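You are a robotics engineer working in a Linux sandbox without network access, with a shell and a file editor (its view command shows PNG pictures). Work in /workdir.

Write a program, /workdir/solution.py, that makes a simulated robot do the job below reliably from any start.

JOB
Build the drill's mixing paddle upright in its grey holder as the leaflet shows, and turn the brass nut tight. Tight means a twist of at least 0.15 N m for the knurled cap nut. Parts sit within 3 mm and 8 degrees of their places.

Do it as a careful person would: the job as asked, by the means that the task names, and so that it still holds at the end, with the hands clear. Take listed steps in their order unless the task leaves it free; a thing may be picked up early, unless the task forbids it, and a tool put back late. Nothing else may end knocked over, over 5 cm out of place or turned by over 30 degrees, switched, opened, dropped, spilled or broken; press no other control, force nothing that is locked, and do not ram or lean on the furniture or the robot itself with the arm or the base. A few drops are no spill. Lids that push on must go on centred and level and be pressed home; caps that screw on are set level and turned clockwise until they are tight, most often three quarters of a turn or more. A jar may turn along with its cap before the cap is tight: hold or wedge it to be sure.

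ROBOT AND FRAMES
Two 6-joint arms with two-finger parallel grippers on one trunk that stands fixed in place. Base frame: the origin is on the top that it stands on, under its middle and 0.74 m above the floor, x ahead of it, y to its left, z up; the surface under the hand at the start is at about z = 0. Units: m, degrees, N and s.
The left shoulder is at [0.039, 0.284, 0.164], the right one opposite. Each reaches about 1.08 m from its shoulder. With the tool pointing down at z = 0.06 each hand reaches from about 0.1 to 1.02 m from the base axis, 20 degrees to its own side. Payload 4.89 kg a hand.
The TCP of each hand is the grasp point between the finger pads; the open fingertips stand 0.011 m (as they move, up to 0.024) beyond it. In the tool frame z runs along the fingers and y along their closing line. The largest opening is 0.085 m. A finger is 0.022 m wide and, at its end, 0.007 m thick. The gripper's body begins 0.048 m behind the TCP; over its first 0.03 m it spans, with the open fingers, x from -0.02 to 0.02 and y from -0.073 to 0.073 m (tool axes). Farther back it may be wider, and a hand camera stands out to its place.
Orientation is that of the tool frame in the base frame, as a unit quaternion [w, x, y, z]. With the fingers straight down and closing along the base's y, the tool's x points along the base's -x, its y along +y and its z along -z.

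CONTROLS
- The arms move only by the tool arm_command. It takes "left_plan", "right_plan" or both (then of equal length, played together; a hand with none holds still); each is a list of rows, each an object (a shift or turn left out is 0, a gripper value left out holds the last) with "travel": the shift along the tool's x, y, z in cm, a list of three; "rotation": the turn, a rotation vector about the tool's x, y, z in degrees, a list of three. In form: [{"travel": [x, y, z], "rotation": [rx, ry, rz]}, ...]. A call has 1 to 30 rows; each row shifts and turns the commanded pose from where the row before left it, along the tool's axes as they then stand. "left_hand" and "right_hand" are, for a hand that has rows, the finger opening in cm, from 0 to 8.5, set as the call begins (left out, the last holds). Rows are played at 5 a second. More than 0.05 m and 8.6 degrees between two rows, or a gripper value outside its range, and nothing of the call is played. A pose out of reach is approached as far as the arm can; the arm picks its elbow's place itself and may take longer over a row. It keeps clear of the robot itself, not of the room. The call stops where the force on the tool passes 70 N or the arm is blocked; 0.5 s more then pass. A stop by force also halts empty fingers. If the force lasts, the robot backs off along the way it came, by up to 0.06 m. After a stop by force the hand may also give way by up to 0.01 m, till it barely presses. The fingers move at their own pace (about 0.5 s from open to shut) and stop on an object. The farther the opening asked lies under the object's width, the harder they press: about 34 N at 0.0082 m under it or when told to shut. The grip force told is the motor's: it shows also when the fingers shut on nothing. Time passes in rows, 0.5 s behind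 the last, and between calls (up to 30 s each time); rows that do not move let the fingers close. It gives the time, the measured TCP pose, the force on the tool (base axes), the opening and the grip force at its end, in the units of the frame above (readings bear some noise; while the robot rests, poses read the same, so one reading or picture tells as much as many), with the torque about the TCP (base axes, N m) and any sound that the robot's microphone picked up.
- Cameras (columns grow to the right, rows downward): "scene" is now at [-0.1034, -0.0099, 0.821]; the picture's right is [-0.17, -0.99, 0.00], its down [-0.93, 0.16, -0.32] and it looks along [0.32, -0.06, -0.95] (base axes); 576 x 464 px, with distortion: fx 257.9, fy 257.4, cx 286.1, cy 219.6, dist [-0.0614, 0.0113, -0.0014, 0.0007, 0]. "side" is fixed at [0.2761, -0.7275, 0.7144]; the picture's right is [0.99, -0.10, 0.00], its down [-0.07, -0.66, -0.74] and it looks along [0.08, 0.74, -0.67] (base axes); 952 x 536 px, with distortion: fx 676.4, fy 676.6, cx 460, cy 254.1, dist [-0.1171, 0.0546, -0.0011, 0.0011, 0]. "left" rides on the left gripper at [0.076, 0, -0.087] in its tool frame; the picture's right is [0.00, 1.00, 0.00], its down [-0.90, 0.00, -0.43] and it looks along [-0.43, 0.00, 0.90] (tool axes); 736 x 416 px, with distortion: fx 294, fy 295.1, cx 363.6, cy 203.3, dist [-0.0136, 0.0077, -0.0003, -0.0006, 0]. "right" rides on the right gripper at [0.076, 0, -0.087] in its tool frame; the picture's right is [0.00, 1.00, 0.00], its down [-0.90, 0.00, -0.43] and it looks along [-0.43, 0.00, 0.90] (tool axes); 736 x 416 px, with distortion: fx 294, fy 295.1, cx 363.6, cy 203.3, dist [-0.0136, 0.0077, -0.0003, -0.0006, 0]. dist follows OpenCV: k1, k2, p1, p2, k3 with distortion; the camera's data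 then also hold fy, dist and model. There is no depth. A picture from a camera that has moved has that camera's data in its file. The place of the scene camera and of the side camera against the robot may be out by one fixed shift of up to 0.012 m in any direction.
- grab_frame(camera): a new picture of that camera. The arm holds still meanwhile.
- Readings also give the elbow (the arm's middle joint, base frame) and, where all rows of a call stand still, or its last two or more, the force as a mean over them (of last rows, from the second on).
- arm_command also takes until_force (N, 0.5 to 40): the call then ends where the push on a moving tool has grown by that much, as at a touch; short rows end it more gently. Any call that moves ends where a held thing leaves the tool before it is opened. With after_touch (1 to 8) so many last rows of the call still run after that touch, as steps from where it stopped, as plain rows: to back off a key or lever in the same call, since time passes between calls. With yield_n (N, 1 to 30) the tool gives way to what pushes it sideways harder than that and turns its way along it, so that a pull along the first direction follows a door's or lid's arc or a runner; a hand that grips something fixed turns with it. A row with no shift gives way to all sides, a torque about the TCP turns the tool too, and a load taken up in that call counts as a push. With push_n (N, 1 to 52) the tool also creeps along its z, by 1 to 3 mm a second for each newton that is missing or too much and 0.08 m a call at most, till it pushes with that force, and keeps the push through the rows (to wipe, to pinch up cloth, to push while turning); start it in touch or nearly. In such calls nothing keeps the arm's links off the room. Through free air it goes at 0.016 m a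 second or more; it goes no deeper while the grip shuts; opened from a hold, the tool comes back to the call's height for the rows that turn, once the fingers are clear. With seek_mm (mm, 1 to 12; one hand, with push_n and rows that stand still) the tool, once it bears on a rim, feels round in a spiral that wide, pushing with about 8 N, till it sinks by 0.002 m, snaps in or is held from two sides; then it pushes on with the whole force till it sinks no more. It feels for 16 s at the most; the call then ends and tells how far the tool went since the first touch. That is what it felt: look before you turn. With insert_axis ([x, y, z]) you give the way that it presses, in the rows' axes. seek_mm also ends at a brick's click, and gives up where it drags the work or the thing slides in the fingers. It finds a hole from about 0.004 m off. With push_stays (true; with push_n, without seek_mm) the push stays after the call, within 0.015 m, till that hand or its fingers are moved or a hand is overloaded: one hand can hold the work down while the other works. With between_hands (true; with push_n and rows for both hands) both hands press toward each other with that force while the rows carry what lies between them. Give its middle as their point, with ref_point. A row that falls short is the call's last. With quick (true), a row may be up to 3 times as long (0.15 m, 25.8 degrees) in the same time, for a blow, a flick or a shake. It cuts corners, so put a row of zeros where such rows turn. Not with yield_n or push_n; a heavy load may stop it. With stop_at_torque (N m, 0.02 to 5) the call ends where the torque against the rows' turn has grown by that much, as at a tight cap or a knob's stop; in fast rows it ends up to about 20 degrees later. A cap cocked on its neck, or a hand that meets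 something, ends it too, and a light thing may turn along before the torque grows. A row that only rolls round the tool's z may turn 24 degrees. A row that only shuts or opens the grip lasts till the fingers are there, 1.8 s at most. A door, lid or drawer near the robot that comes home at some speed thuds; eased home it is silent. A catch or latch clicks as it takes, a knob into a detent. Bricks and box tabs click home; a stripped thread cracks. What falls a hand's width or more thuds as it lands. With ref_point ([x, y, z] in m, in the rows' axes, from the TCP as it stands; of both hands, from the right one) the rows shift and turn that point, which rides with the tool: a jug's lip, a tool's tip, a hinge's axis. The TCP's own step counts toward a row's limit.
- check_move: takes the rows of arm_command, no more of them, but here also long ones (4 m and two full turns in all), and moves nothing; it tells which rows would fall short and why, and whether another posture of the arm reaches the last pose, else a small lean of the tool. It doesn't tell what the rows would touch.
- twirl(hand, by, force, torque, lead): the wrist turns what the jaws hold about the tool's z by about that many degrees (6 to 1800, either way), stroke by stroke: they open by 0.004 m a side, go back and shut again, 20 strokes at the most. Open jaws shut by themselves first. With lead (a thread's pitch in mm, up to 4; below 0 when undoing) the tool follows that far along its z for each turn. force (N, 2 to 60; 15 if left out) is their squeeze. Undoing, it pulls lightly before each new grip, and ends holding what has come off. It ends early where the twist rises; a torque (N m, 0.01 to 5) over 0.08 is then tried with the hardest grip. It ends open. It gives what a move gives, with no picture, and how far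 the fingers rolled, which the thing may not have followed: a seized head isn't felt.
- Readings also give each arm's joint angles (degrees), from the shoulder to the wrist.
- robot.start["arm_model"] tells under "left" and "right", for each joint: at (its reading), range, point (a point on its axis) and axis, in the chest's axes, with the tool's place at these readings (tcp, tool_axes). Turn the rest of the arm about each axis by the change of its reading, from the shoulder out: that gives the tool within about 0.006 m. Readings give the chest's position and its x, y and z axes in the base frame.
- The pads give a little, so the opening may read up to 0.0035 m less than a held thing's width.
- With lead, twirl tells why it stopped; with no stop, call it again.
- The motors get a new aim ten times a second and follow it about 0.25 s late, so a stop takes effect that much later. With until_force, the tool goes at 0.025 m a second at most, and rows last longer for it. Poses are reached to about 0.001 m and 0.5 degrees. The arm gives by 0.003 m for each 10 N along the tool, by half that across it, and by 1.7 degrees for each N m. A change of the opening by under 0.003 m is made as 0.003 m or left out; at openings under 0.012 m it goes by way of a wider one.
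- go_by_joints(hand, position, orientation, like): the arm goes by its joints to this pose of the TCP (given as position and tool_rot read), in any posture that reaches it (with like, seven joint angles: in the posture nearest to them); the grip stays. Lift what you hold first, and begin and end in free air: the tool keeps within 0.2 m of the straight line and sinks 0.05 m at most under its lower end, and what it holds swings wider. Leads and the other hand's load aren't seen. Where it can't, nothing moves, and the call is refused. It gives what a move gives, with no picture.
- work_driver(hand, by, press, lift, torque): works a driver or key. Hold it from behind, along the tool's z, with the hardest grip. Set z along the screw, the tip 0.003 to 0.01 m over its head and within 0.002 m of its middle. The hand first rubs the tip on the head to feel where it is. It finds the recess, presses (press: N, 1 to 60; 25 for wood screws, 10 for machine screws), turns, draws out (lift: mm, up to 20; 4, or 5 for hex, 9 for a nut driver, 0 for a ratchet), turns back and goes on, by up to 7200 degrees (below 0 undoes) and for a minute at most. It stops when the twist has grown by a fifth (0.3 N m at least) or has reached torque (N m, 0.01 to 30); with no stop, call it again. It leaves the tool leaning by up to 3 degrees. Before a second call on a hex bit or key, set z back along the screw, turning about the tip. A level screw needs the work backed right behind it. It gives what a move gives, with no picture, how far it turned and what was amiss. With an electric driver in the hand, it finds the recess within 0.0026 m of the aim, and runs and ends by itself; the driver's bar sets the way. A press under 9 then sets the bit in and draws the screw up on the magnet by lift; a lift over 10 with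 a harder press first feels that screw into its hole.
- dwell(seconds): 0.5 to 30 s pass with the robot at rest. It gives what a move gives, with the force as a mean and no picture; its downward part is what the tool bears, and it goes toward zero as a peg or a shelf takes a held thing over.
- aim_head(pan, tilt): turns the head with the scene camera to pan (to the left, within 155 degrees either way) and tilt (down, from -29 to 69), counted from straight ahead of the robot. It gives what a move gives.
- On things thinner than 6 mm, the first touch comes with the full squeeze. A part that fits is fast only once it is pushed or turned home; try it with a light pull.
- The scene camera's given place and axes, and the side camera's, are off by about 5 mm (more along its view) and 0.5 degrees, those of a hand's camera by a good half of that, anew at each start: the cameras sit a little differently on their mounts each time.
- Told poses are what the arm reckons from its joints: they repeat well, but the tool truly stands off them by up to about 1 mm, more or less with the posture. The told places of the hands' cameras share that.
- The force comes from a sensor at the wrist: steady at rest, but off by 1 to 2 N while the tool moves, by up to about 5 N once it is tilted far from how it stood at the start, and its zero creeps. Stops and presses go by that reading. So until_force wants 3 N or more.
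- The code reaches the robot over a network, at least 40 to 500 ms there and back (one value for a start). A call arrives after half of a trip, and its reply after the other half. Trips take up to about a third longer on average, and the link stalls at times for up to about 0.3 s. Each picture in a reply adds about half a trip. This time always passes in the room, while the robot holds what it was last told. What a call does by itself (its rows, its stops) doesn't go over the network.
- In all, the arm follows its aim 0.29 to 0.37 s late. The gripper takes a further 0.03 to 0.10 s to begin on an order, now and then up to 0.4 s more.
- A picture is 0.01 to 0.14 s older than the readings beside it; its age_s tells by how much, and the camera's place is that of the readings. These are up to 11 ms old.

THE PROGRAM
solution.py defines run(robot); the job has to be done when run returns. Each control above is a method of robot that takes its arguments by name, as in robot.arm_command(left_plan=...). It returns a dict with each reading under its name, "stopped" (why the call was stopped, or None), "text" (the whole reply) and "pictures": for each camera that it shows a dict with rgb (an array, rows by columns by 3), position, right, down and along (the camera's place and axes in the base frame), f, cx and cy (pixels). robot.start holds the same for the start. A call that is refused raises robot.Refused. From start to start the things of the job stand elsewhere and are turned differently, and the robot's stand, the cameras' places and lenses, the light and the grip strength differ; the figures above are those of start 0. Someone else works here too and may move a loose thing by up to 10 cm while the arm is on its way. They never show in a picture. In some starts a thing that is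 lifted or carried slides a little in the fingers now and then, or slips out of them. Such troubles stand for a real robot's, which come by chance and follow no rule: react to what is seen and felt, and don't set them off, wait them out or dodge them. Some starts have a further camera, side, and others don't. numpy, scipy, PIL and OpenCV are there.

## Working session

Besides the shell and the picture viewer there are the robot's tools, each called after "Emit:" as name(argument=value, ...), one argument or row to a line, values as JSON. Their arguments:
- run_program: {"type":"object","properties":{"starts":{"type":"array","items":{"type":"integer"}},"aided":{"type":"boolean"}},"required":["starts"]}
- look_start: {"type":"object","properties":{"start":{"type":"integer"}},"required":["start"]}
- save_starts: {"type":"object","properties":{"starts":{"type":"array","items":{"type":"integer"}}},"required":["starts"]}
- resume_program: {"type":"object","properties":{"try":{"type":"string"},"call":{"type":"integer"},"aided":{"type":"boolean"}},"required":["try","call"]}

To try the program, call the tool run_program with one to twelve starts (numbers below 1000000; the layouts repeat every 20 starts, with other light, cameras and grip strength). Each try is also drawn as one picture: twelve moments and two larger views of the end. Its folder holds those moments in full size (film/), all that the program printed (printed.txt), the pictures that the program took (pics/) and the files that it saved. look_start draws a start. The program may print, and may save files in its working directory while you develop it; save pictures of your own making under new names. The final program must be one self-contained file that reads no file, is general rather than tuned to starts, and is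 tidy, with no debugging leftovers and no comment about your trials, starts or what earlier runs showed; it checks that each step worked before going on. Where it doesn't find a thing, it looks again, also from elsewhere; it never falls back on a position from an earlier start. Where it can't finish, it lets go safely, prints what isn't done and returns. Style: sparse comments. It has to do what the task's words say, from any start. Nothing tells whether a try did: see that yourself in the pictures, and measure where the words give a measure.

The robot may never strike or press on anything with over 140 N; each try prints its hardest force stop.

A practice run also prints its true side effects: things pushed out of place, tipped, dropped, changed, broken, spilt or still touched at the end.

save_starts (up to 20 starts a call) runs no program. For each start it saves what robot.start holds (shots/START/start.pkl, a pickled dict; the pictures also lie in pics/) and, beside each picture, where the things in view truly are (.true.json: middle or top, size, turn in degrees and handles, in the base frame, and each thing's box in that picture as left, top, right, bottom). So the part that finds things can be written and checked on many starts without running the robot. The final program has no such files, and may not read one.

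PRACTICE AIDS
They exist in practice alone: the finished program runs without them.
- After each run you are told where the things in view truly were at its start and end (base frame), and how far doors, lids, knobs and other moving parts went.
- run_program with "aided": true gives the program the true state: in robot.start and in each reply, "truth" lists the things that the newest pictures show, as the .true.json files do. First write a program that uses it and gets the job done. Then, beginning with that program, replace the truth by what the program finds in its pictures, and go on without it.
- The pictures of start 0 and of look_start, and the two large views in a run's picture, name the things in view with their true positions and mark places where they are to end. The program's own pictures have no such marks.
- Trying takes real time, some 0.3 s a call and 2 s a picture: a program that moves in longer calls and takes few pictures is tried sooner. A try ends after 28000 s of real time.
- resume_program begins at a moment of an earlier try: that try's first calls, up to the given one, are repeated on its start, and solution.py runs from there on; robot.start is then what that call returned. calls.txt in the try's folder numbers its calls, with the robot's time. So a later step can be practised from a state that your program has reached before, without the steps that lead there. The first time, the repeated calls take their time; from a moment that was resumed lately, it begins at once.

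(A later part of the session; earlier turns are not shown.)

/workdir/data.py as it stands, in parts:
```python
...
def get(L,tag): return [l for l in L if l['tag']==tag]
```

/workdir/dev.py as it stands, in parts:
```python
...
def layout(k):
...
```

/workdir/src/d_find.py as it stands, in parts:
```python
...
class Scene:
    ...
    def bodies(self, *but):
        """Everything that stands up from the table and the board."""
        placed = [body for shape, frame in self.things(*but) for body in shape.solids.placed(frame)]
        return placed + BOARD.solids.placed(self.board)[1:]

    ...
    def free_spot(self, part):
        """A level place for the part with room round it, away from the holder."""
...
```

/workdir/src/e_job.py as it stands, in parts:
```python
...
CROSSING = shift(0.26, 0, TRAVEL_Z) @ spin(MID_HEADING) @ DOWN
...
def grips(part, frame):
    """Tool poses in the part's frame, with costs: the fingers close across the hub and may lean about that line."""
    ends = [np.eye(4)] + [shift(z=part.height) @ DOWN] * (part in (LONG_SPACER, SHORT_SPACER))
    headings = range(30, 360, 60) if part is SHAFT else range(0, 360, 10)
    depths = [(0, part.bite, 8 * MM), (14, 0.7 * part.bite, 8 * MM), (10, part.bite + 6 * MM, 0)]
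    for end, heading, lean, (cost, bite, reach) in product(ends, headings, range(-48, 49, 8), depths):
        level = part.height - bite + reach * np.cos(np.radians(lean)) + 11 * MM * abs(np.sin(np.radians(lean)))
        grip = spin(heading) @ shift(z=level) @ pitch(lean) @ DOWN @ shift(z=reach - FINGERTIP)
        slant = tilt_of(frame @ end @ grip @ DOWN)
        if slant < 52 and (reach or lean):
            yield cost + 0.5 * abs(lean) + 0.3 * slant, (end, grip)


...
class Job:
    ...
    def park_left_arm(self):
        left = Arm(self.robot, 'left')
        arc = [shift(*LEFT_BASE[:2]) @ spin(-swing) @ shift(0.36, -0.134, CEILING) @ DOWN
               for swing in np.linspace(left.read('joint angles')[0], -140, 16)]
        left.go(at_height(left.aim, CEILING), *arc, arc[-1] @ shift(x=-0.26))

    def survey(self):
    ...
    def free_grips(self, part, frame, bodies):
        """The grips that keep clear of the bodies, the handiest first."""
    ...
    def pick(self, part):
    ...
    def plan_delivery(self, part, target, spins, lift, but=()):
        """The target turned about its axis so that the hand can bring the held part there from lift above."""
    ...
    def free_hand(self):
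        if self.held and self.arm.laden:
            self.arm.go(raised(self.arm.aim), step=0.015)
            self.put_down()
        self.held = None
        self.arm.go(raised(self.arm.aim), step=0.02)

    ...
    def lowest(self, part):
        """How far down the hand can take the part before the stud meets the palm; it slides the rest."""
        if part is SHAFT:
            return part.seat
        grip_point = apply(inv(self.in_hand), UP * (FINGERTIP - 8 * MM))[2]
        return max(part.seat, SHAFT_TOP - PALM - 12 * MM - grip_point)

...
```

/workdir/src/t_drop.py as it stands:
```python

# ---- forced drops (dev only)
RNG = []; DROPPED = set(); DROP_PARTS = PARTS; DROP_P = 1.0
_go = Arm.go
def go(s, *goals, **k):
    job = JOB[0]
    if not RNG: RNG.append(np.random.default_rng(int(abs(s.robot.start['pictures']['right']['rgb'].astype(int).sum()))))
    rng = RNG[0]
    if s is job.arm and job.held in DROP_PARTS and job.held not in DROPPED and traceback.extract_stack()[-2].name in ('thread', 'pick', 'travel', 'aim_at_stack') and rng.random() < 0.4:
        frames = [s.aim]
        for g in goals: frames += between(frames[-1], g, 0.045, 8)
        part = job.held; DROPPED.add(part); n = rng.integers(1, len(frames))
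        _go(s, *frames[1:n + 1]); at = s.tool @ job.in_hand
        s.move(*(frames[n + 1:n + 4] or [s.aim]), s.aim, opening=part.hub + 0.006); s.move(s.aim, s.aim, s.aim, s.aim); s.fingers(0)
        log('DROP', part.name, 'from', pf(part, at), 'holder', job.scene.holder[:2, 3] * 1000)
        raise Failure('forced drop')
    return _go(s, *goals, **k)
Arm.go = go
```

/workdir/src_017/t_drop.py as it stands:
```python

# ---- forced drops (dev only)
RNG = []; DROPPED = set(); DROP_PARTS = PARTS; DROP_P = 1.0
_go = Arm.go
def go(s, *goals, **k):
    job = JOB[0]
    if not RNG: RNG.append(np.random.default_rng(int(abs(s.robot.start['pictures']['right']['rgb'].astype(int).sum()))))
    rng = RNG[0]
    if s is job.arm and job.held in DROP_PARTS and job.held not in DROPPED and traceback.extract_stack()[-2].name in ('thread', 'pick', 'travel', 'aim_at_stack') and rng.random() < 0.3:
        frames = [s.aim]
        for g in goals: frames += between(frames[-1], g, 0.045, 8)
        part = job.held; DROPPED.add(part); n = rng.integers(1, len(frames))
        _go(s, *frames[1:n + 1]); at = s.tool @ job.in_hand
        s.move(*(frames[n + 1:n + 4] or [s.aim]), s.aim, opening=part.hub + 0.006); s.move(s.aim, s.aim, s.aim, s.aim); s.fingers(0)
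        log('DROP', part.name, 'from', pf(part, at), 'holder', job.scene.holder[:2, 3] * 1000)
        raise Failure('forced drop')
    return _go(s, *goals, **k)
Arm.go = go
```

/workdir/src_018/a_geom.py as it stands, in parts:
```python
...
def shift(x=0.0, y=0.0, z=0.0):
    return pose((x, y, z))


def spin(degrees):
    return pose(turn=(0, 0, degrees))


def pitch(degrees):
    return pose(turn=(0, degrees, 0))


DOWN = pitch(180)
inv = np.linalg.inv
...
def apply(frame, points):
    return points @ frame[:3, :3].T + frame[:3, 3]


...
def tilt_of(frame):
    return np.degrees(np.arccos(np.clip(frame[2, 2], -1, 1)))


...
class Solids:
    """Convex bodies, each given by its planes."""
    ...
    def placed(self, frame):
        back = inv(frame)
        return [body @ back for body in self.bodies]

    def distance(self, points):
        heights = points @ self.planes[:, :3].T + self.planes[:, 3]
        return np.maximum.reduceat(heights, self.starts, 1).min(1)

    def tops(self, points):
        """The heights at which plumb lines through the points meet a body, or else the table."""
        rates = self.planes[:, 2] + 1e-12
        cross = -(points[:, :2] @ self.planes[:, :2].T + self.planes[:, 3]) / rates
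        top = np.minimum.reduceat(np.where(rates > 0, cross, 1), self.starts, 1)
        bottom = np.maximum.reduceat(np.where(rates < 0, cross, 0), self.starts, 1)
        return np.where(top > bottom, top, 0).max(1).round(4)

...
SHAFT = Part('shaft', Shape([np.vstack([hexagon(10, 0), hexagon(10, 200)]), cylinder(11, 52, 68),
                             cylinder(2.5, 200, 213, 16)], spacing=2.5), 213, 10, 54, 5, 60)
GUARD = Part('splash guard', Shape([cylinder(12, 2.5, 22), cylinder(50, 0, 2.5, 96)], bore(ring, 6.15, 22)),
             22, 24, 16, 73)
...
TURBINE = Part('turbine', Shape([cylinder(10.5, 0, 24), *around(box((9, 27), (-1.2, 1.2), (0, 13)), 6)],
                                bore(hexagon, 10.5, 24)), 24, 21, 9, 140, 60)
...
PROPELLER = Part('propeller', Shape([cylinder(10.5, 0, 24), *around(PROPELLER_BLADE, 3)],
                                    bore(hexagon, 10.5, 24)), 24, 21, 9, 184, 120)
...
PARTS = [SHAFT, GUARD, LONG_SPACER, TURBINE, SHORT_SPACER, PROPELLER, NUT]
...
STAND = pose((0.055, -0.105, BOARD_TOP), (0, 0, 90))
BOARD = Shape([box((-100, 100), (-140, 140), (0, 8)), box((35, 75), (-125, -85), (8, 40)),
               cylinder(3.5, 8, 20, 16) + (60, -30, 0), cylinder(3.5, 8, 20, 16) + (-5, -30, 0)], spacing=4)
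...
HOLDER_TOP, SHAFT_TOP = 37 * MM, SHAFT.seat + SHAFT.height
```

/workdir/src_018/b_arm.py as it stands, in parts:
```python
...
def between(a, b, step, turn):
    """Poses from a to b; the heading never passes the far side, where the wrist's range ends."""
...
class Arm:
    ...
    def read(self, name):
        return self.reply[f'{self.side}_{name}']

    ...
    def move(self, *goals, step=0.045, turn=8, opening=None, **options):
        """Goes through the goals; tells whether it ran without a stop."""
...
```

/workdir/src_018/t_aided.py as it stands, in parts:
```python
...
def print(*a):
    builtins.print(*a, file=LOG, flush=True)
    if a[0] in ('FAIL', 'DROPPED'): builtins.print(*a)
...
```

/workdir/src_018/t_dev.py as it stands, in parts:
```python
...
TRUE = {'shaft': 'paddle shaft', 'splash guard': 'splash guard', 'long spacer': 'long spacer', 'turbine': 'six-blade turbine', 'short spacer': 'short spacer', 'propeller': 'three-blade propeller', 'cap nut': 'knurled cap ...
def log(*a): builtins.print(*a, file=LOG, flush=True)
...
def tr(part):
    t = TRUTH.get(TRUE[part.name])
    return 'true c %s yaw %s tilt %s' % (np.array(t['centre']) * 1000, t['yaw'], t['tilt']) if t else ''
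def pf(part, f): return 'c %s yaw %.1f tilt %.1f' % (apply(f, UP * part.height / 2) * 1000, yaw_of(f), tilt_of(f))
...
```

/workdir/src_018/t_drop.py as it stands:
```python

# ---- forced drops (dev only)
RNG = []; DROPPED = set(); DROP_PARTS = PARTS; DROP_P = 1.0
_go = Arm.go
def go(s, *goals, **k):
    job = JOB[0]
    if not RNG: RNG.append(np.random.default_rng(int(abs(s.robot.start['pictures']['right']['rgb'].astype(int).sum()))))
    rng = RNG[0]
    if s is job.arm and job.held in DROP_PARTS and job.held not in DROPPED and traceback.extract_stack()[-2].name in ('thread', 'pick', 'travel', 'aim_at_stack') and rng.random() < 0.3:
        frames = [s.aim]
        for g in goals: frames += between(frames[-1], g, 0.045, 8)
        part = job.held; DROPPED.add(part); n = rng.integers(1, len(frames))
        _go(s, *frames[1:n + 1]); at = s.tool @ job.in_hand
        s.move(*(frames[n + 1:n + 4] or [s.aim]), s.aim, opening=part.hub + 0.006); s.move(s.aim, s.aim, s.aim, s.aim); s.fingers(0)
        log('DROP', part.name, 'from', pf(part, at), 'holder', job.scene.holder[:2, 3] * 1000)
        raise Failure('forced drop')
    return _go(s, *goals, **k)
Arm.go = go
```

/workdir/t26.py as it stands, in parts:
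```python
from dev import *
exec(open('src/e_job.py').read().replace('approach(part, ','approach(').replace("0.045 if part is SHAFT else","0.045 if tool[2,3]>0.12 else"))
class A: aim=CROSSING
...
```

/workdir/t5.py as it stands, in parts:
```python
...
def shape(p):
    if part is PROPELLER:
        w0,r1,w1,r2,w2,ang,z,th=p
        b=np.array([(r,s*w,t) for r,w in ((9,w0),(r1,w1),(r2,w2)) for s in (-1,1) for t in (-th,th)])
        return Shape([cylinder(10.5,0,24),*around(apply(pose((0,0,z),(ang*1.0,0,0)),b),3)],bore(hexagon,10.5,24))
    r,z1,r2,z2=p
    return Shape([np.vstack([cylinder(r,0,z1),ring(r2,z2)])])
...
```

Emit:
run_program(
  starts=[0,1,2,3,4,7],
  aided=true,
)

```text
start 0: the program ran to its end; ended at 90 s after 53 calls; force stops 0; side effects: none; picture: runs/019_start0/film.png
truly, at the start (base frame, m): paddle holder middle [0.207, -0.211, 0.019], turned -161.0 degrees; paddle shaft middle [0.225, -0.03, 0.114], turned -90.0 degrees; splash guard middle [0.22, 0.171, 0.019], turned -151.0 degrees; long spacer middle [0.23, 0.045, 0.031], turned -90.0 degrees; six-blade turbine middle [0.084, 0.16, 0.02], turned -172.0 degrees; short spacer middle [0.129, 0.015, 0.018], turned -177.0 degrees; three-blade propeller middle [0.14, 0.065, 0.02], turned 8.0 degrees; knurled cap nut middle [0.153, -0.056, 0.017], turned 76.0 degrees; paddle leaflet middle [0.445, 0.029, 0.133], turned -90.0 degrees
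truly, at the end (base frame, m): paddle holder middle [0.207, -0.211, 0.019], turned -161.0 degrees; paddle shaft middle [0.207, -0.211, 0.111], turned -101.0 degrees; splash guard middle [0.22, 0.171, 0.019], turned -151.0 degrees; long spacer middle [0.23, 0.045, 0.031], turned -90.0 degrees; six-blade turbine middle [0.084, 0.16, 0.02], turned -172.0 degrees; short spacer middle [0.129, 0.015, 0.018], turned -177.0 degrees; three-blade propeller middle [0.14, 0.065, 0.02], turned 8.0 degrees; knurled cap nut middle [0.153, -0.056, 0.017], turned 77.0 degrees; paddle parts board middle [0.17, 0.075, 0.02], turned -90.0 degrees; paddle leaflet middle [0.445, 0.029, 0.133], turned -90.0 degrees
The paddle is built and its nut is tight.

start 1: the program ran to its end; ended at 95 s after 69 calls; force stops 0; side effects: none; picture: runs/019_start1/film.png
truly, at the start (base frame, m): paddle holder middle [0.2, -0.211, 0.019], turned 135.0 degrees; paddle shaft middle [0.225, -0.03, 0.114], turned -90.0 degrees; splash guard middle [0.197, 0.194, 0.019], turned 135.0 degrees; long spacer middle [0.23, 0.045, 0.031], turned -90.0 degrees; six-blade turbine middle [0.075, 0.177, 0.02], turned 137.0 degrees; short spacer middle [0.166, -0.032, 0.018], turned -156.0 degrees; three-blade propeller middle [0.137, 0.069, 0.02], turned 38.0 degrees; knurled cap nut middle [0.102, -0.063, 0.017], turned -98.0 degrees; paddle leaflet middle [0.414, 0.089, 0.133], turned -89.0 degrees
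truly, at the end (base frame, m): paddle holder middle [0.2, -0.211, 0.019], turned 135.0 degrees; paddle shaft middle [0.199, -0.211, 0.111], turned -105.0 degrees; splash guard middle [0.197, 0.194, 0.019], turned 135.0 degrees; long spacer middle [0.23, 0.045, 0.031], turned -90.0 degrees; six-blade turbine middle [0.075, 0.177, 0.02], turned 138.0 degrees; short spacer middle [0.166, -0.032, 0.018], turned -156.0 degrees; three-blade propeller middle [0.137, 0.069, 0.02], turned 38.0 degrees; knurled cap nut middle [0.102, -0.063, 0.017], turned -98.0 degrees; paddle parts board middle [0.17, 0.075, 0.02], turned -90.0 degrees
shaft: forced drop; trying again
The paddle is built and its nut is tight.

start 2: the program ran to its end; ended at 101 s after 69 calls; force stops 0; side effects: none; picture: runs/019_start2/film.png
truly, at the start (base frame, m): paddle holder middle [0.147, -0.213, 0.019], turned 17.0 degrees; paddle shaft middle [0.225, -0.03, 0.114], turned -90.0 degrees; splash guard middle [0.21, 0.15, 0.019], turned -90.0 degrees; long spacer middle [0.26, 0.017, 0.031], turned -177.0 degrees; six-blade turbine middle [0.079, 0.264, 0.012], turned 177.0 degrees; short spacer middle [0.145, -0.015, 0.018], turned 106.0 degrees; three-blade propeller middle [0.105, 0.077, 0.02], turned -70.0 degrees; knurled cap nut middle [0.128, -0.094, 0.009], turned -45.0 degrees; paddle leaflet middle [0.452, 0.061, 0.133], turned -84.0 degrees
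truly, at the end (base frame, m): paddle holder middle [0.147, -0.213, 0.019], turned 17.0 degrees; paddle shaft middle [0.147, -0.214, 0.111], turned -103.0 degrees; splash guard middle [0.21, 0.15, 0.019], turned -90.0 degrees; long spacer middle [0.26, 0.017, 0.031], turned -176.0 degrees; six-blade turbine middle [0.079, 0.264, 0.012], turned 177.0 degrees; short spacer middle [0.145, -0.015, 0.018], turned 106.0 degrees; three-blade propeller middle [0.105, 0.077, 0.02], turned -70.0 degrees; knurled cap nut middle [0.128, -0.094, 0.009], turned -45.0 degrees; paddle parts board middle [0.17, 0.075, 0.02], turned -90.0 degrees
shaft: forced drop; trying again
The paddle is built and its nut is tight.

start 3: the program ran to its end; ended at 90 s after 67 calls; force stops 0; side effects: none; picture: runs/019_start3/film.png
truly, at the start (base frame, m): paddle holder middle [0.195, -0.188, 0.019], turned -91.0 degrees; paddle shaft middle [0.225, -0.03, 0.114], turned -90.0 degrees; splash guard middle [0.249, 0.231, 0.017], turned -178.0 degrees; long spacer middle [0.23, 0.045, 0.031], turned -90.0 degrees; six-blade turbine middle [0.109, 0.276, 0.012], turned -175.0 degrees; short spacer middle [0.162, -0.022, 0.018], turned 179.0 degrees; three-blade propeller middle [0.105, 0.077, 0.02], turned -70.0 degrees; knurled cap nut middle [0.079, -0.106, 0.009], turned 99.0 degrees; paddle leaflet middle [0.458, 0.088, 0.133], turned -97.0 degrees
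truly, at the end (base frame, m): paddle holder middle [0.195, -0.188, 0.019], turned -91.0 degrees; paddle shaft middle [0.194, -0.188, 0.111], turned -91.0 degrees; splash guard middle [0.249, 0.231, 0.017], turned -178.0 degrees; long spacer middle [0.23, 0.045, 0.031], turned -90.0 degrees; six-blade turbine middle [0.109, 0.276, 0.012], turned -175.0 degrees; short spacer middle [0.162, -0.022, 0.018], turned 179.0 degrees; three-blade propeller middle [0.105, 0.077, 0.02], turned -70.0 degrees; knurled cap nut middle [0.079, -0.106, 0.009], turned 99.0 degrees; paddle parts board middle [0.17, 0.075, 0.02], turned -90.0 degrees
shaft: forced drop; trying again
The paddle is built and its nut is tight.

start 4: the program ran to its end; ended at 70 s after 46 calls; force stops 0; side effects: none; picture: runs/019_start4/film.png
truly, at the start (base frame, m): paddle holder middle [0.179, -0.195, 0.019], turned -72.0 degrees; paddle shaft middle [0.225, -0.03, 0.114], turned -90.0 degrees; splash guard middle [0.203, 0.212, 0.019], turned 146.0 degrees; long spacer middle [0.23, 0.045, 0.031], turned -90.0 degrees; six-blade turbine middle [0.041, 0.177, 0.012], turned -147.0 degrees; short spacer middle [0.105, 0.015, 0.018], turned -174.0 degrees; three-blade propeller middle [0.177, 0.086, 0.02], turned 104.0 degrees; knurled cap nut middle [0.171, 0.002, 0.017], turned 100.0 degrees; paddle leaflet middle [0.456, 0.052, 0.133], turned -102.0 degrees
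truly, at the end (base frame, m): paddle holder middle [0.179, -0.195, 0.019], turned -72.0 degrees; paddle shaft middle [0.178, -0.195, 0.111], turned -72.0 degrees; splash guard middle [0.203, 0.212, 0.019], turned 146.0 degrees; long spacer middle [0.23, 0.045, 0.031], turned -90.0 degrees; six-blade turbine middle [0.041, 0.177, 0.012], turned -147.0 degrees; short spacer middle [0.105, 0.015, 0.018], turned -174.0 degrees; three-blade propeller middle [0.177, 0.086, 0.02], turned 104.0 degrees; knurled cap nut middle [0.171, 0.002, 0.017], turned 100.0 degrees; paddle parts board middle [0.17, 0.075, 0.02], turned -90.0 degrees
The paddle is built and its nut is tight.

start 7: the program ran to its end; ended at 114 s after 66 calls; force stops 0; side effects: none; picture: runs/019_start7/film.png
truly, at the start (base frame, m): paddle holder middle [0.198, -0.061, 0.019], turned 150.0 degrees; paddle shaft middle [0.225, 0.07, 0.114], turned -90.0 degrees; splash guard middle [0.249, 0.225, 0.019], turned 101.0 degrees; long spacer middle [0.306, 0.117, 0.023], turned 136.0 degrees; six-blade turbine middle [0.193, 0.331, 0.017], turned -155.0 degrees; short spacer middle [0.165, 0.145, 0.018], turned -90.0 degrees; three-blade propeller middle [0.105, 0.177, 0.02], turned -70.0 degrees; knurled cap nut middle [0.168, 0.101, 0.017], turned -58.0 degrees; paddle leaflet middle [0.446, 0.192, 0.133], turned -90.0 degrees; paddle parts board middle [0.17, 0.175, 0.02], turned -90.0 degrees
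truly, at the end (base frame, m): paddle holder middle [0.198, -0.061, 0.019], turned 150.0 degrees; paddle shaft middle [0.162, -0.11, 0.035], turned -126.0 degrees; splash guard middle [0.249, 0.225, 0.019], turned 101.0 degrees; long spacer middle [0.306, 0.117, 0.023], turned 136.0 degrees; six-blade turbine middle [0.193, 0.332, 0.017], turned -155.0 degrees; short spacer middle [0.165, 0.145, 0.018], turned -90.0 degrees; three-blade propeller middle [0.105, 0.177, 0.02], turned -70.0 degrees; knurled cap nut middle [0.168, 0.101, 0.017], turned -58.0 degrees; paddle parts board middle [0.17, 0.175, 0.02], turned -90.0 degrees; paddle leaflet middle [0.446, 0.192, 0.133], turned -90.0 degrees
shaft: forced drop; trying again
shaft: the shaft cannot be reached; trying again
shaft: the shaft cannot be reached; trying again
shaft: the shaft cannot be reached; trying again
shaft: the shaft cannot be reached; trying again
Stopped: the shaft cannot be reached. Not done: shaft, splash guard, long spacer, turbine, short spacer, propeller, cap nut, tightening the nut
```

```bash
cd /workdir && for r in 010 011 012 013 014 015 017 018; do for d in runs/${r}_start*; do [ -f $d/log.txt ] && grep -H -B2 -m2 "thud\|left the tool\|leaves the tool" $d/log.txt | cut -c1-230; done; done; for r in 014 015 017; do python3 ev.py $r | grep -i "grip\|start\|lost\|missed\|slid shaft" | cut -c1-170; done
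```

```text
runs/012_start14/log.txt-   held long spacer offset [ 0.  -0.6  0.4] yaw 1.0 tilt 0
runs/012_start14/log.txt-FAIL the right arm did not get where it was sent
runs/012_start14/log.txt:fail t 102.6 [ 0.2429 -0.1015  0.2944] F [-0.5, 1.0, -0.1] M [-0.17, -0.04, 0.02] op 0.0 ['heard: thud', 'stopped in row 9 (right hand): the held thing left the tool; the commanded pose is now the measured
runs/015_start9/log.txt-   #173 t271   [165.9  39.7  52.5] tilt 0.2 yaw 141.5 F [-0.2, 0.1, -0.5] M [-0.01, -0.02, -0.02] op 0.026 
runs/015_start9/log.txt-   #174 t274   [165.8  40.  300.3] tilt 0.2 yaw 141.5 F [-0.2, 0.0, -0.6] M [-0.01, -0.02, -0.02] op 0.026 
runs/015_start9/log.txt:   #177 t276   [173.4  -3.7 299.9] tilt 0.1 yaw 108.6 F [-0.4, 0.4, 0.0] M [-0.06, -0.03, -0.01] op 0.0 heard: thud stopped in row 6 (right hand): the held thing left the tool; the commanded pose is now the
runs/015_start9/log.txt:PRINT cap nut: the right arm was held up: stopped in row 6 (right hand): the held thing left the tool; the commanded pose is now the measured one; trying again
start0: splash guard: the fingers missed the splash guard; trying again
    track splash guard lost
start2: slid propeller 0.64 [-0.4  0.   0. ] [ -0.    0.1 120.2]
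start3: 
start4: slid propeller 0.66 [ 0.3 -0.3 -0. ] [  0.1  -0.  120.1]
start5: short spacer: the short spacer cannot be reached; trying again
start6: slid turbine 0.66 [ 1.6 -0.5 -3.4] [-0.   0.8  0.6]
start5: propeller: the fingers missed the propeller; trying again
    track propeller lost
start6: slid splash guard 0.64 [ 0.3 -0.5  7.2] [ 0.8 -0.7 -0. ]
start7: 
start8: GRIP shaft #29 +2s op 9.9->5.7 from [225.4 -29.9 191.5] at [225.3 -29.5 236.3] 
    slid shaft 0.66 [ 0.7 -0.1 40. ] [0.3 0.5 0. ]
start9: slid shaft 0.64 [-0.7  0.2 29.6] [ 0.2  0.5 -0. ]
    GRIP cap nut #177 +6s op 26.0->0.0 from [166.3  40.   34.4] at [173.4  -3.7 299.9] thud
start10: slid short spacer 0.60 [-3.2  0.4  3.3] [-1.9  1.1 -0. ]
start11: turbine: the fingers did not get round the turbine; trying again
start12: 
start8: 
start11: GRIP shaft #29 +2s op 9.9->5.3 from [224.6 -30.8 191.6] at [224.1 -30.6 235.3] 
    slid shaft 0.47 [-0.5  0.4 44.4] [-0.1  0.  -0. ]
start13: 
start14: HIT    #178 t264  {'until_force': 6} [151.  -56.5  36.3] tilt 0.2 yaw 41.9 F [-0.1, -0.7, -0.4
start15: slid turbine 0.62 [-0.5 -0.5 -0.6] [-0.  -0.2 14.5]
    short spacer: the fingers missed the short spacer; trying again
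    track short spacer lost
start16: slid shaft 0.63 [-0.3 -0.1 35.2] [ 0.2 -0.1  0. ]
    turbine: the fingers missed the turbine; trying again
    track turbine lost
start17: HIT    #182 t238  {'until_force': 6} [153.  -20.9  54.2] tilt 0.8 yaw 39.4 F [-0.2, -0.2, -0.3
start18: HIT    #176 t215  {'until_force': 6} [177.1   0.   36.6] tilt 0.3 yaw 131.5 F [0.8, 0.7, -0.7]
start19: HIT    #178 t230  {'until_force': 6} [ 99.2 -57.6  52.1] tilt 15.8 yaw -30.7 F [0.1, 0.1, -0.6
start20: turbine: the fingers missed the turbine; trying again
    track turbine lost
start21: slid propeller 0.64 [-0.5  0.7 -0.4] [ -0.4   0.  120.6]
    propeller: the fingers missed the propeller; trying again
    track propeller lost
start22: splash guard: the fingers missed the splash guard; trying again
    track splash guard lost
```

```bash
cd /workdir && cat > t28.py <<'EOF'
from dev import *
import sys
src=open('src/e_job.py').read()
if len(sys.argv)>1: src=src.replace('range(-48, 49, 8)','range(-%s, %d, 8)'%(sys.argv[1],int(sys.argv[1])+1))
exec(src)
class A: aim=CROSSING
def job(s):
    j=Job.__new__(Job); j.scene=s; j.arm=A; j.blocked=[]; j.route=lambda *a:True; return j
rng=np.random.default_rng(1)
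for i,p in enumerate(PARTS):
    if p is GUARD: continue
    out=[]
    while len(out)<12:
        k=rng.integers(20); s=layout(k)
        for q in PARTS[:i]: s.where[q]=s.holder@shift(z=q.seat); s.built.append(q)
        tilt={SHAFT:92.5}.get(p,90)
        f=shift(rng.uniform(0.05,0.32),rng.uniform(-0.3,0.25))@spin(rng.uniform(0,360))@pitch(tilt)@spin(90)@shift(z=-p.height/2)
        P=apply(f,p.shape.points); f=shift(z=(Solids(BOARD.solids.placed(s.board)[:1]).tops(P)-P[:,2]).max())@f
        if Solids(s.bodies(p)).distance(apply(f,p.shape.points)).min()<0.003: continue
        s.where[p]=f; j=job(s); g=next(j.free_grips(p,f,s.bodies(p)),None)
        if g is None: out.append('NONE'); continue
        j.in_hand=inv(g[1]); del s.where[p]; r=''
        hover=(HOLDER_TOP if p is SHAFT else SHAFT_TOP)+0.025; t=s.holder@shift(z=j.lowest(p))
        for a in ((t,range(0,360,p.period or 15),hover-t[2,3],[SHAFT]),(s.board@STAND if p is SHAFT else s.free_spot(p),range(0,360,60 if p is SHAFT else 15),0.1)):
            try: j.plan_delivery(p,*a); r+='+'
            except Failure: r+='-'
        out.append('%.0f%s'%(tilt_of(g[1]@DOWN),r))
    print(p.name,' '.join(out),flush=True)
EOF
(OMP_NUM_THREADS=1 python3 t28.py 48 > /tmp/o1 2>&1 & OMP_NUM_THREADS=1 python3 t28.py 88 > /tmp/o2 2>&1; wait); cat /tmp/o1 /tmp/o2
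```

```text
shaft NONE NONE NONE NONE NONE NONE NONE NONE NONE NONE NONE NONE
long spacer NONE 48++ NONE NONE NONE NONE 48++ NONE NONE 48++ NONE NONE
turbine NONE NONE NONE 40++ 40++ 40++ NONE NONE NONE NONE NONE 40++
short spacer NONE NONE NONE NONE NONE NONE NONE NONE NONE NONE NONE NONE
propeller NONE 48++ NONE NONE 48++ 48++ 40++ NONE NONE 40++ NONE NONE
cap nut NONE NONE NONE NONE NONE NONE 40++ NONE NONE NONE NONE NONE
shaft 64++ 88++ NONE 88-- 88-- 72-+ NONE 64++ 88+- NONE 64++ 64++
long spacer 80-- 48++ NONE 72+- 64+- 72+- 48++ NONE 88+- 48++ 56++ NONE
turbine NONE 64++ 72+- 40++ 40++ 40++ NONE 72+- NONE 88+- 64-+ 40++
short spacer NONE NONE 72+- NONE NONE NONE 72+- NONE 72+- 80-- 72+- NONE
propeller 80+- 64++ 72-+ NONE 80-- 56++ 40++ NONE 88+- 40++ 72-- 56++
cap nut NONE NONE NONE NONE 72++ 56++ 40++ 88+- 72+- 88+- 72+- NONE
```

```bash
cd /workdir && cat > src/t_rain.py <<'EOF'
DROP_PARTS = []
def rain(s):
    s.park_left_arm(); s.survey(); rng = np.random.default_rng(int(s.scene.holder[0, 3] * 1e5))
    for part in PARTS[:0:-1] * 2:
        try:
            if part not in s.scene.where: continue
            s.pick(part); goal = shift(*s.scene.holder[:2, 3], 0.3) @ spin(50) @ DOWN
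            frames = between(s.arm.aim, goal, 0.045, 8); n = rng.integers(1, len(frames))
            _go(s.arm, *frames[:n]); at = s.arm.tool @ s.in_hand
            s.arm.move(*frames[n:n + 3], frames[n:n + 3][-1], opening=part.hub + 0.006); s.held = None
            s.robot.dwell(seconds=4); TRUTH.clear()
            for cam in ('scene', 'right'):
                for t in s.robot.r.grab_frame(camera=cam).get('truth') or []: TRUTH[t['name']] = t
            log('DROP', part.name, 'from', pf(part, at), '->', tr(part))
            t = TRUTH.get(TRUE[part.name])
            if t and t['tilt'] < 3 and part not in (PROPELLER, TURBINE, GUARD): s.scene.where[part] = shift(*t['centre'][:2], t['centre'][2] - part.height / 2)
        except Failure as e: log('FAIL', e); s.free_hand(); s.scene.where.pop(part, None)
Job.run = rain
EOF
./mk.sh src/t_dev.py src/t_drop.py src/t_rain.py
```

```text
1381 solution.py
```

Emit:
run_program(
  starts=[0,1,3,4,9],
  aided=true,
)

```text
start 0: the program ran to its end; ended at 272 s after 145 calls; force stops 0; side effects: none; picture: runs/020_start0/film.png
truly, at the start (base frame, m): paddle holder middle [0.207, -0.211, 0.019], turned -161.0 degrees; paddle shaft middle [0.225, -0.03, 0.114], turned -90.0 degrees; splash guard middle [0.22, 0.171, 0.019], turned -151.0 degrees; long spacer middle [0.23, 0.045, 0.031], turned -90.0 degrees; six-blade turbine middle [0.084, 0.16, 0.02], turned -172.0 degrees; short spacer middle [0.129, 0.015, 0.018], turned -177.0 degrees; three-blade propeller middle [0.14, 0.065, 0.02], turned 8.0 degrees; knurled cap nut middle [0.153, -0.056, 0.017], turned 76.0 degrees; paddle leaflet middle [0.445, 0.029, 0.133], turned -90.0 degrees
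truly, at the end (base frame, m): paddle holder middle [0.207, -0.211, 0.019], turned -161.0 degrees; paddle shaft middle [0.225, -0.03, 0.114], turned -90.0 degrees; splash guard middle [0.212, -0.107, 0.024], turned -137.0 degrees; long spacer middle [0.041, -0.693, 0.009], turned -95.0 degrees; six-blade turbine middle [0.115, 0.066, 0.02], turned 175.0 degrees; short spacer middle [0.151, -0.019, 0.017], turned 117.0 degrees; three-blade propeller middle [0.156, 0.008, 0.02], turned -15.0 degrees; knurled cap nut middle [0.179, -0.139, 0.009], turned 67.0 degrees; paddle leaflet middle [0.445, 0.029, 0.133], turned -90.0 degrees; paddle parts board middle [0.17, 0.075, 0.02], turned -90.0 degrees
The paddle is built and its nut is tight.

start 1: the program ran to its end; ended at 207 s after 129 calls; force stops 0; side effects: mx nut was dropped, not set down; picture: runs/020_start1/film.png
truly, at the start (base frame, m): paddle holder middle [0.2, -0.211, 0.019], turned 135.0 degrees; paddle shaft middle [0.225, -0.03, 0.114], turned -90.0 degrees; splash guard middle [0.197, 0.194, 0.019], turned 135.0 degrees; long spacer middle [0.23, 0.045, 0.031], turned -90.0 degrees; six-blade turbine middle [0.075, 0.177, 0.02], turned 137.0 degrees; short spacer middle [0.166, -0.032, 0.018], turned -156.0 degrees; three-blade propeller middle [0.137, 0.069, 0.02], turned 38.0 degrees; knurled cap nut middle [0.102, -0.063, 0.017], turned -98.0 degrees; paddle leaflet middle [0.414, 0.089, 0.133], turned -89.0 degrees
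truly, at the end (base frame, m): paddle holder middle [0.2, -0.211, 0.019], turned 135.0 degrees; paddle shaft middle [0.225, -0.03, 0.114], turned -90.0 degrees; splash guard middle [0.181, 0.098, 0.019], turned 132.0 degrees; long spacer middle [0.2, -0.062, 0.017], turned 33.0 degrees; six-blade turbine middle [0.087, 0.139, 0.02], turned 161.0 degrees; short spacer middle [0.157, -0.187, 0.046], turned 118.0 degrees; three-blade propeller middle [0.18, -0.091, 0.012], turned 98.0 degrees; knurled cap nut middle [0.199, -0.206, 0.046], turned 167.0 degrees; paddle parts board middle [0.17, 0.075, 0.02], turned -90.0 degrees; paddle leaflet middle [0.414, 0.089, 0.133], turned -89.0 degrees
The paddle is built and its nut is tight.

start 3: the program ran to its end; ended at 161 s after 105 calls; force stops 0; side effects: none; picture: runs/020_start3/film.png
truly, at the start (base frame, m): paddle holder middle [0.195, -0.188, 0.019], turned -91.0 degrees; paddle shaft middle [0.225, -0.03, 0.114], turned -90.0 degrees; splash guard middle [0.249, 0.231, 0.017], turned -178.0 degrees; long spacer middle [0.23, 0.045, 0.031], turned -90.0 degrees; six-blade turbine middle [0.109, 0.276, 0.012], turned -175.0 degrees; short spacer middle [0.162, -0.022, 0.018], turned 179.0 degrees; three-blade propeller middle [0.105, 0.077, 0.02], turned -70.0 degrees; knurled cap nut middle [0.079, -0.106, 0.009], turned 99.0 degrees; paddle leaflet middle [0.458, 0.088, 0.133], turned -97.0 degrees
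truly, at the end (base frame, m): paddle holder middle [0.195, -0.188, 0.019], turned -91.0 degrees; paddle shaft middle [0.225, -0.03, 0.114], turned -90.0 degrees; splash guard middle [0.238, 0.136, 0.019], turned -174.0 degrees; long spacer middle [0.207, -0.37, 0.009], turned -9.0 degrees; six-blade turbine middle [0.132, 0.148, 0.02], turned -179.0 degrees; short spacer middle [0.165, -0.086, 0.009], turned -180.0 degrees; three-blade propeller middle [0.105, 0.066, 0.025], turned 9.0 degrees; knurled cap nut middle [0.141, -0.156, 0.013], turned -31.0 degrees; paddle parts board middle [0.17, 0.075, 0.02], turned -90.0 degrees; paddle leaflet middle [0.458, 0.088, 0.133], turned -97.0 degrees
The paddle is built and its nut is tight.

start 4: the program ran to its end; ended at 189 s after 114 calls; force stops 0; side effects: mx short on the floor; mx long is still touched; picture: runs/020_start4/film.png
truly, at the start (base frame, m): paddle holder middle [0.179, -0.195, 0.019], turned -72.0 degrees; paddle shaft middle [0.225, -0.03, 0.114], turned -90.0 degrees; splash guard middle [0.203, 0.212, 0.019], turned 146.0 degrees; long spacer middle [0.23, 0.045, 0.031], turned -90.0 degrees; six-blade turbine middle [0.041, 0.177, 0.012], turned -147.0 degrees; short spacer middle [0.105, 0.015, 0.018], turned -174.0 degrees; three-blade propeller middle [0.177, 0.086, 0.02], turned 104.0 degrees; knurled cap nut middle [0.171, 0.002, 0.017], turned 100.0 degrees; paddle leaflet middle [0.456, 0.052, 0.133], turned -102.0 degrees
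truly, at the end (base frame, m): paddle holder middle [0.179, -0.195, 0.019], turned -72.0 degrees; paddle shaft middle [0.225, -0.03, 0.114], turned -90.0 degrees; splash guard middle [0.201, 0.167, 0.019], turned 152.0 degrees; long spacer middle [0.184, -0.162, 0.275], turned -76.0 degrees; six-blade turbine middle [0.058, 0.128, 0.018], turned -133.0 degrees; short spacer middle [0.048, 0.068, -0.731], turned 177.0 degrees; three-blade propeller middle [0.183, 0.011, 0.02], turned 88.0 degrees; knurled cap nut middle [0.159, -0.134, 0.013], turned -168.0 degrees; paddle parts board middle [0.17, 0.075, 0.02], turned -90.0 degrees; paddle leaflet middle [0.456, 0.052, 0.133], turned -102.0 degrees
Traceback (most recent call last):
  File "solution.py", line 1344, in run
    try: _run(Spy(robot))
         ~~~~^^^^^^^^^^^^
  File "solution.py", line 1280, in run
    job.run()
    ~~~~~~~^^
  File "solution.py", line 1371, in rain
    frames = between(s.arm.aim, goal, 0.045, 8); n = rng.integers(1, len(frames))
                                                     ~~~~~~~~~~~~^^^^^^^^^^^^^^^^
  File "numpy/random/_generator.pyx", line 677, in numpy.random._generator.Generator.integers
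  File "numpy/random/_bounded_integers.pyx", line 1334, in numpy.random._bounded_integers._rand_int64
ValueError: low >= high

start 9: the program ran to its end; ended at 222 s after 122 calls; force stops 0; side effects: mx nut was dropped, not set down; picture: runs/020_start9/film.png
truly, at the start (base frame, m): paddle holder middle [0.141, -0.137, 0.019], turned 42.0 degrees; paddle shaft middle [0.225, 0.02, 0.114], turned -90.0 degrees; splash guard middle [0.211, 0.257, 0.019], turned 15.0 degrees; long spacer middle [0.23, 0.095, 0.031], turned -90.0 degrees; six-blade turbine middle [0.061, 0.275, 0.017], turned 171.0 degrees; short spacer middle [0.159, -0.009, 0.018], turned 131.0 degrees; three-blade propeller middle [0.148, 0.124, 0.02], turned -105.0 degrees; knurled cap nut middle [0.166, 0.04, 0.017], turned -164.0 degrees; paddle leaflet middle [0.412, 0.11, 0.133], turned -91.0 degrees; paddle parts board middle [0.17, 0.125, 0.02], turned -90.0 degrees
truly, at the end (base frame, m): paddle holder middle [0.141, -0.137, 0.019], turned 42.0 degrees; paddle shaft middle [0.225, 0.02, 0.114], turned -90.0 degrees; splash guard middle [0.202, 0.213, 0.019], turned 13.0 degrees; long spacer middle [0.198, -0.055, 0.009], turned -156.0 degrees; six-blade turbine middle [0.071, 0.224, 0.02], turned 172.0 degrees; short spacer middle [-0.043, -0.179, 0.01], turned 89.0 degrees; three-blade propeller middle [0.049, -0.041, 0.012], turned -95.0 degrees; knurled cap nut middle [0.145, -0.036, 0.009], turned 176.0 degrees; paddle parts board middle [0.17, 0.125, 0.02], turned -90.0 degrees; paddle leaflet middle [0.412, 0.11, 0.133], turned -91.0 degrees
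The paddle is built and its nut is tight.
```

```bash
cd /workdir && grep -h "^DROP" runs/020_*/log.txt | sed 's/yaw [-0-9.]* //g; s/tilt 0\.[0-9] ->/->/' | sort
```

```text
DROP cap nut from c [ 107.6 -127.1  281.4] -> true c [ 141. -156.   13.] tilt 90
DROP cap nut from c [ 179.7 -134.   282.6] -> true c [ 179. -139.    9.] tilt 0
DROP cap nut from c [ 189.8 -194.4  279.8] tilt 6.8 -> true c [ 191. -198.   46.] tilt 0
DROP cap nut from c [ 199.5 -208.3  276.1] tilt 6.6 -> true c [ 199. -206.   46.] tilt 0
DROP cap nut from c [140.4 -32.5 281.7] -> true c [145. -36.   9.] tilt 0
DROP cap nut from c [150.9 -72.1 282.5] -> true c [142.   3.  17.] tilt 0
DROP cap nut from c [170.6 -69.9 279.2] tilt 2.7 -> true c [ 158. -134.   13.] tilt 90
DROP long spacer from c [ 186.8 -155.9  273.8] -> true c [ 185. -162.   60.] tilt 0
DROP long spacer from c [186.1 -21.9 275.6] -> true c [198. -55.   9.] tilt 90
DROP long spacer from c [212.  -71.6 275.8] -> true c [ 207. -370.    9.] tilt 90
DROP long spacer from c [212.9 -84.1 274.2] -> true c [200. -62.  17.] tilt 89
DROP long spacer from c [218.  -83.5 275.4] -> true c [159. -81.  13.] tilt 77
DROP propeller from c [ 171.1 -108.8  271.6] tilt 5.3 -> true c [105.  66.  25.] tilt 109
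DROP propeller from c [144.7 -97.4 271.1] tilt 6.8 -> true c [ 49. -41.  12.] tilt 180
DROP propeller from c [147.3  19.2 272.2] tilt 3.4 -> true c [154.  10.  20.] tilt 0
DROP propeller from c [173.3 -89.8 271.5] tilt 4.9 -> true c [176. -86.  12.] tilt 0
DROP propeller from c [182.2   6.9 272.4] tilt 2.0 -> true c [183.  11.  20.] tilt 0
DROP short spacer from c [ 188.8 -167.1  279.6] tilt 5.5 -> true c [ 158. -187.   46.] tilt 90
DROP short spacer from c [143.1 -73.1 278.4] tilt 6.7 -> true c [  29.   69. -731.] tilt 90
DROP short spacer from c [159.2 -16.5 280.4] tilt 2.2 -> true c [ -43. -179.   10.] tilt 180
DROP short spacer from c [161.1 -70.6 279.4] tilt 3.1 -> true c [151. -19.  17.] tilt 90
DROP short spacer from c [164.6 -66.5 280. ] tilt 1.7 -> true c [165. -86.   9.] tilt 90
DROP splash guard from c [ 208.9 -125.4  279.8] -> true c [ 212. -107.   24.] tilt 15
DROP splash guard from c [201.4 170.2 281.2] -> true c [201. 167.  19.] tilt 0
DROP splash guard from c [203.  213.2 280.7] -> true c [202. 213.  19.] tilt 0
DROP splash guard from c [236.9 150.  282. ] tilt 5.2 -> true c [238. 136.  19.] tilt 0
DROP turbine from c [ 55.6 135.7 274.9] -> true c [ 58. 128.  18.] tilt 13
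DROP turbine from c [ 69.1 232.5 271.4] tilt 11.7 -> true c [ 71. 224.  20.] tilt 0
DROP turbine from c [ 86.4 138.8 273. ] -> true c [ 87. 139.  20.] tilt 0
DROP turbine from c [110.1  75.6 271.8] -> true c [115.  66.  20.] tilt 0
DROP turbine from c [130.7 146.8 273.1] -> true c [132. 148.  20.] tilt 0
```

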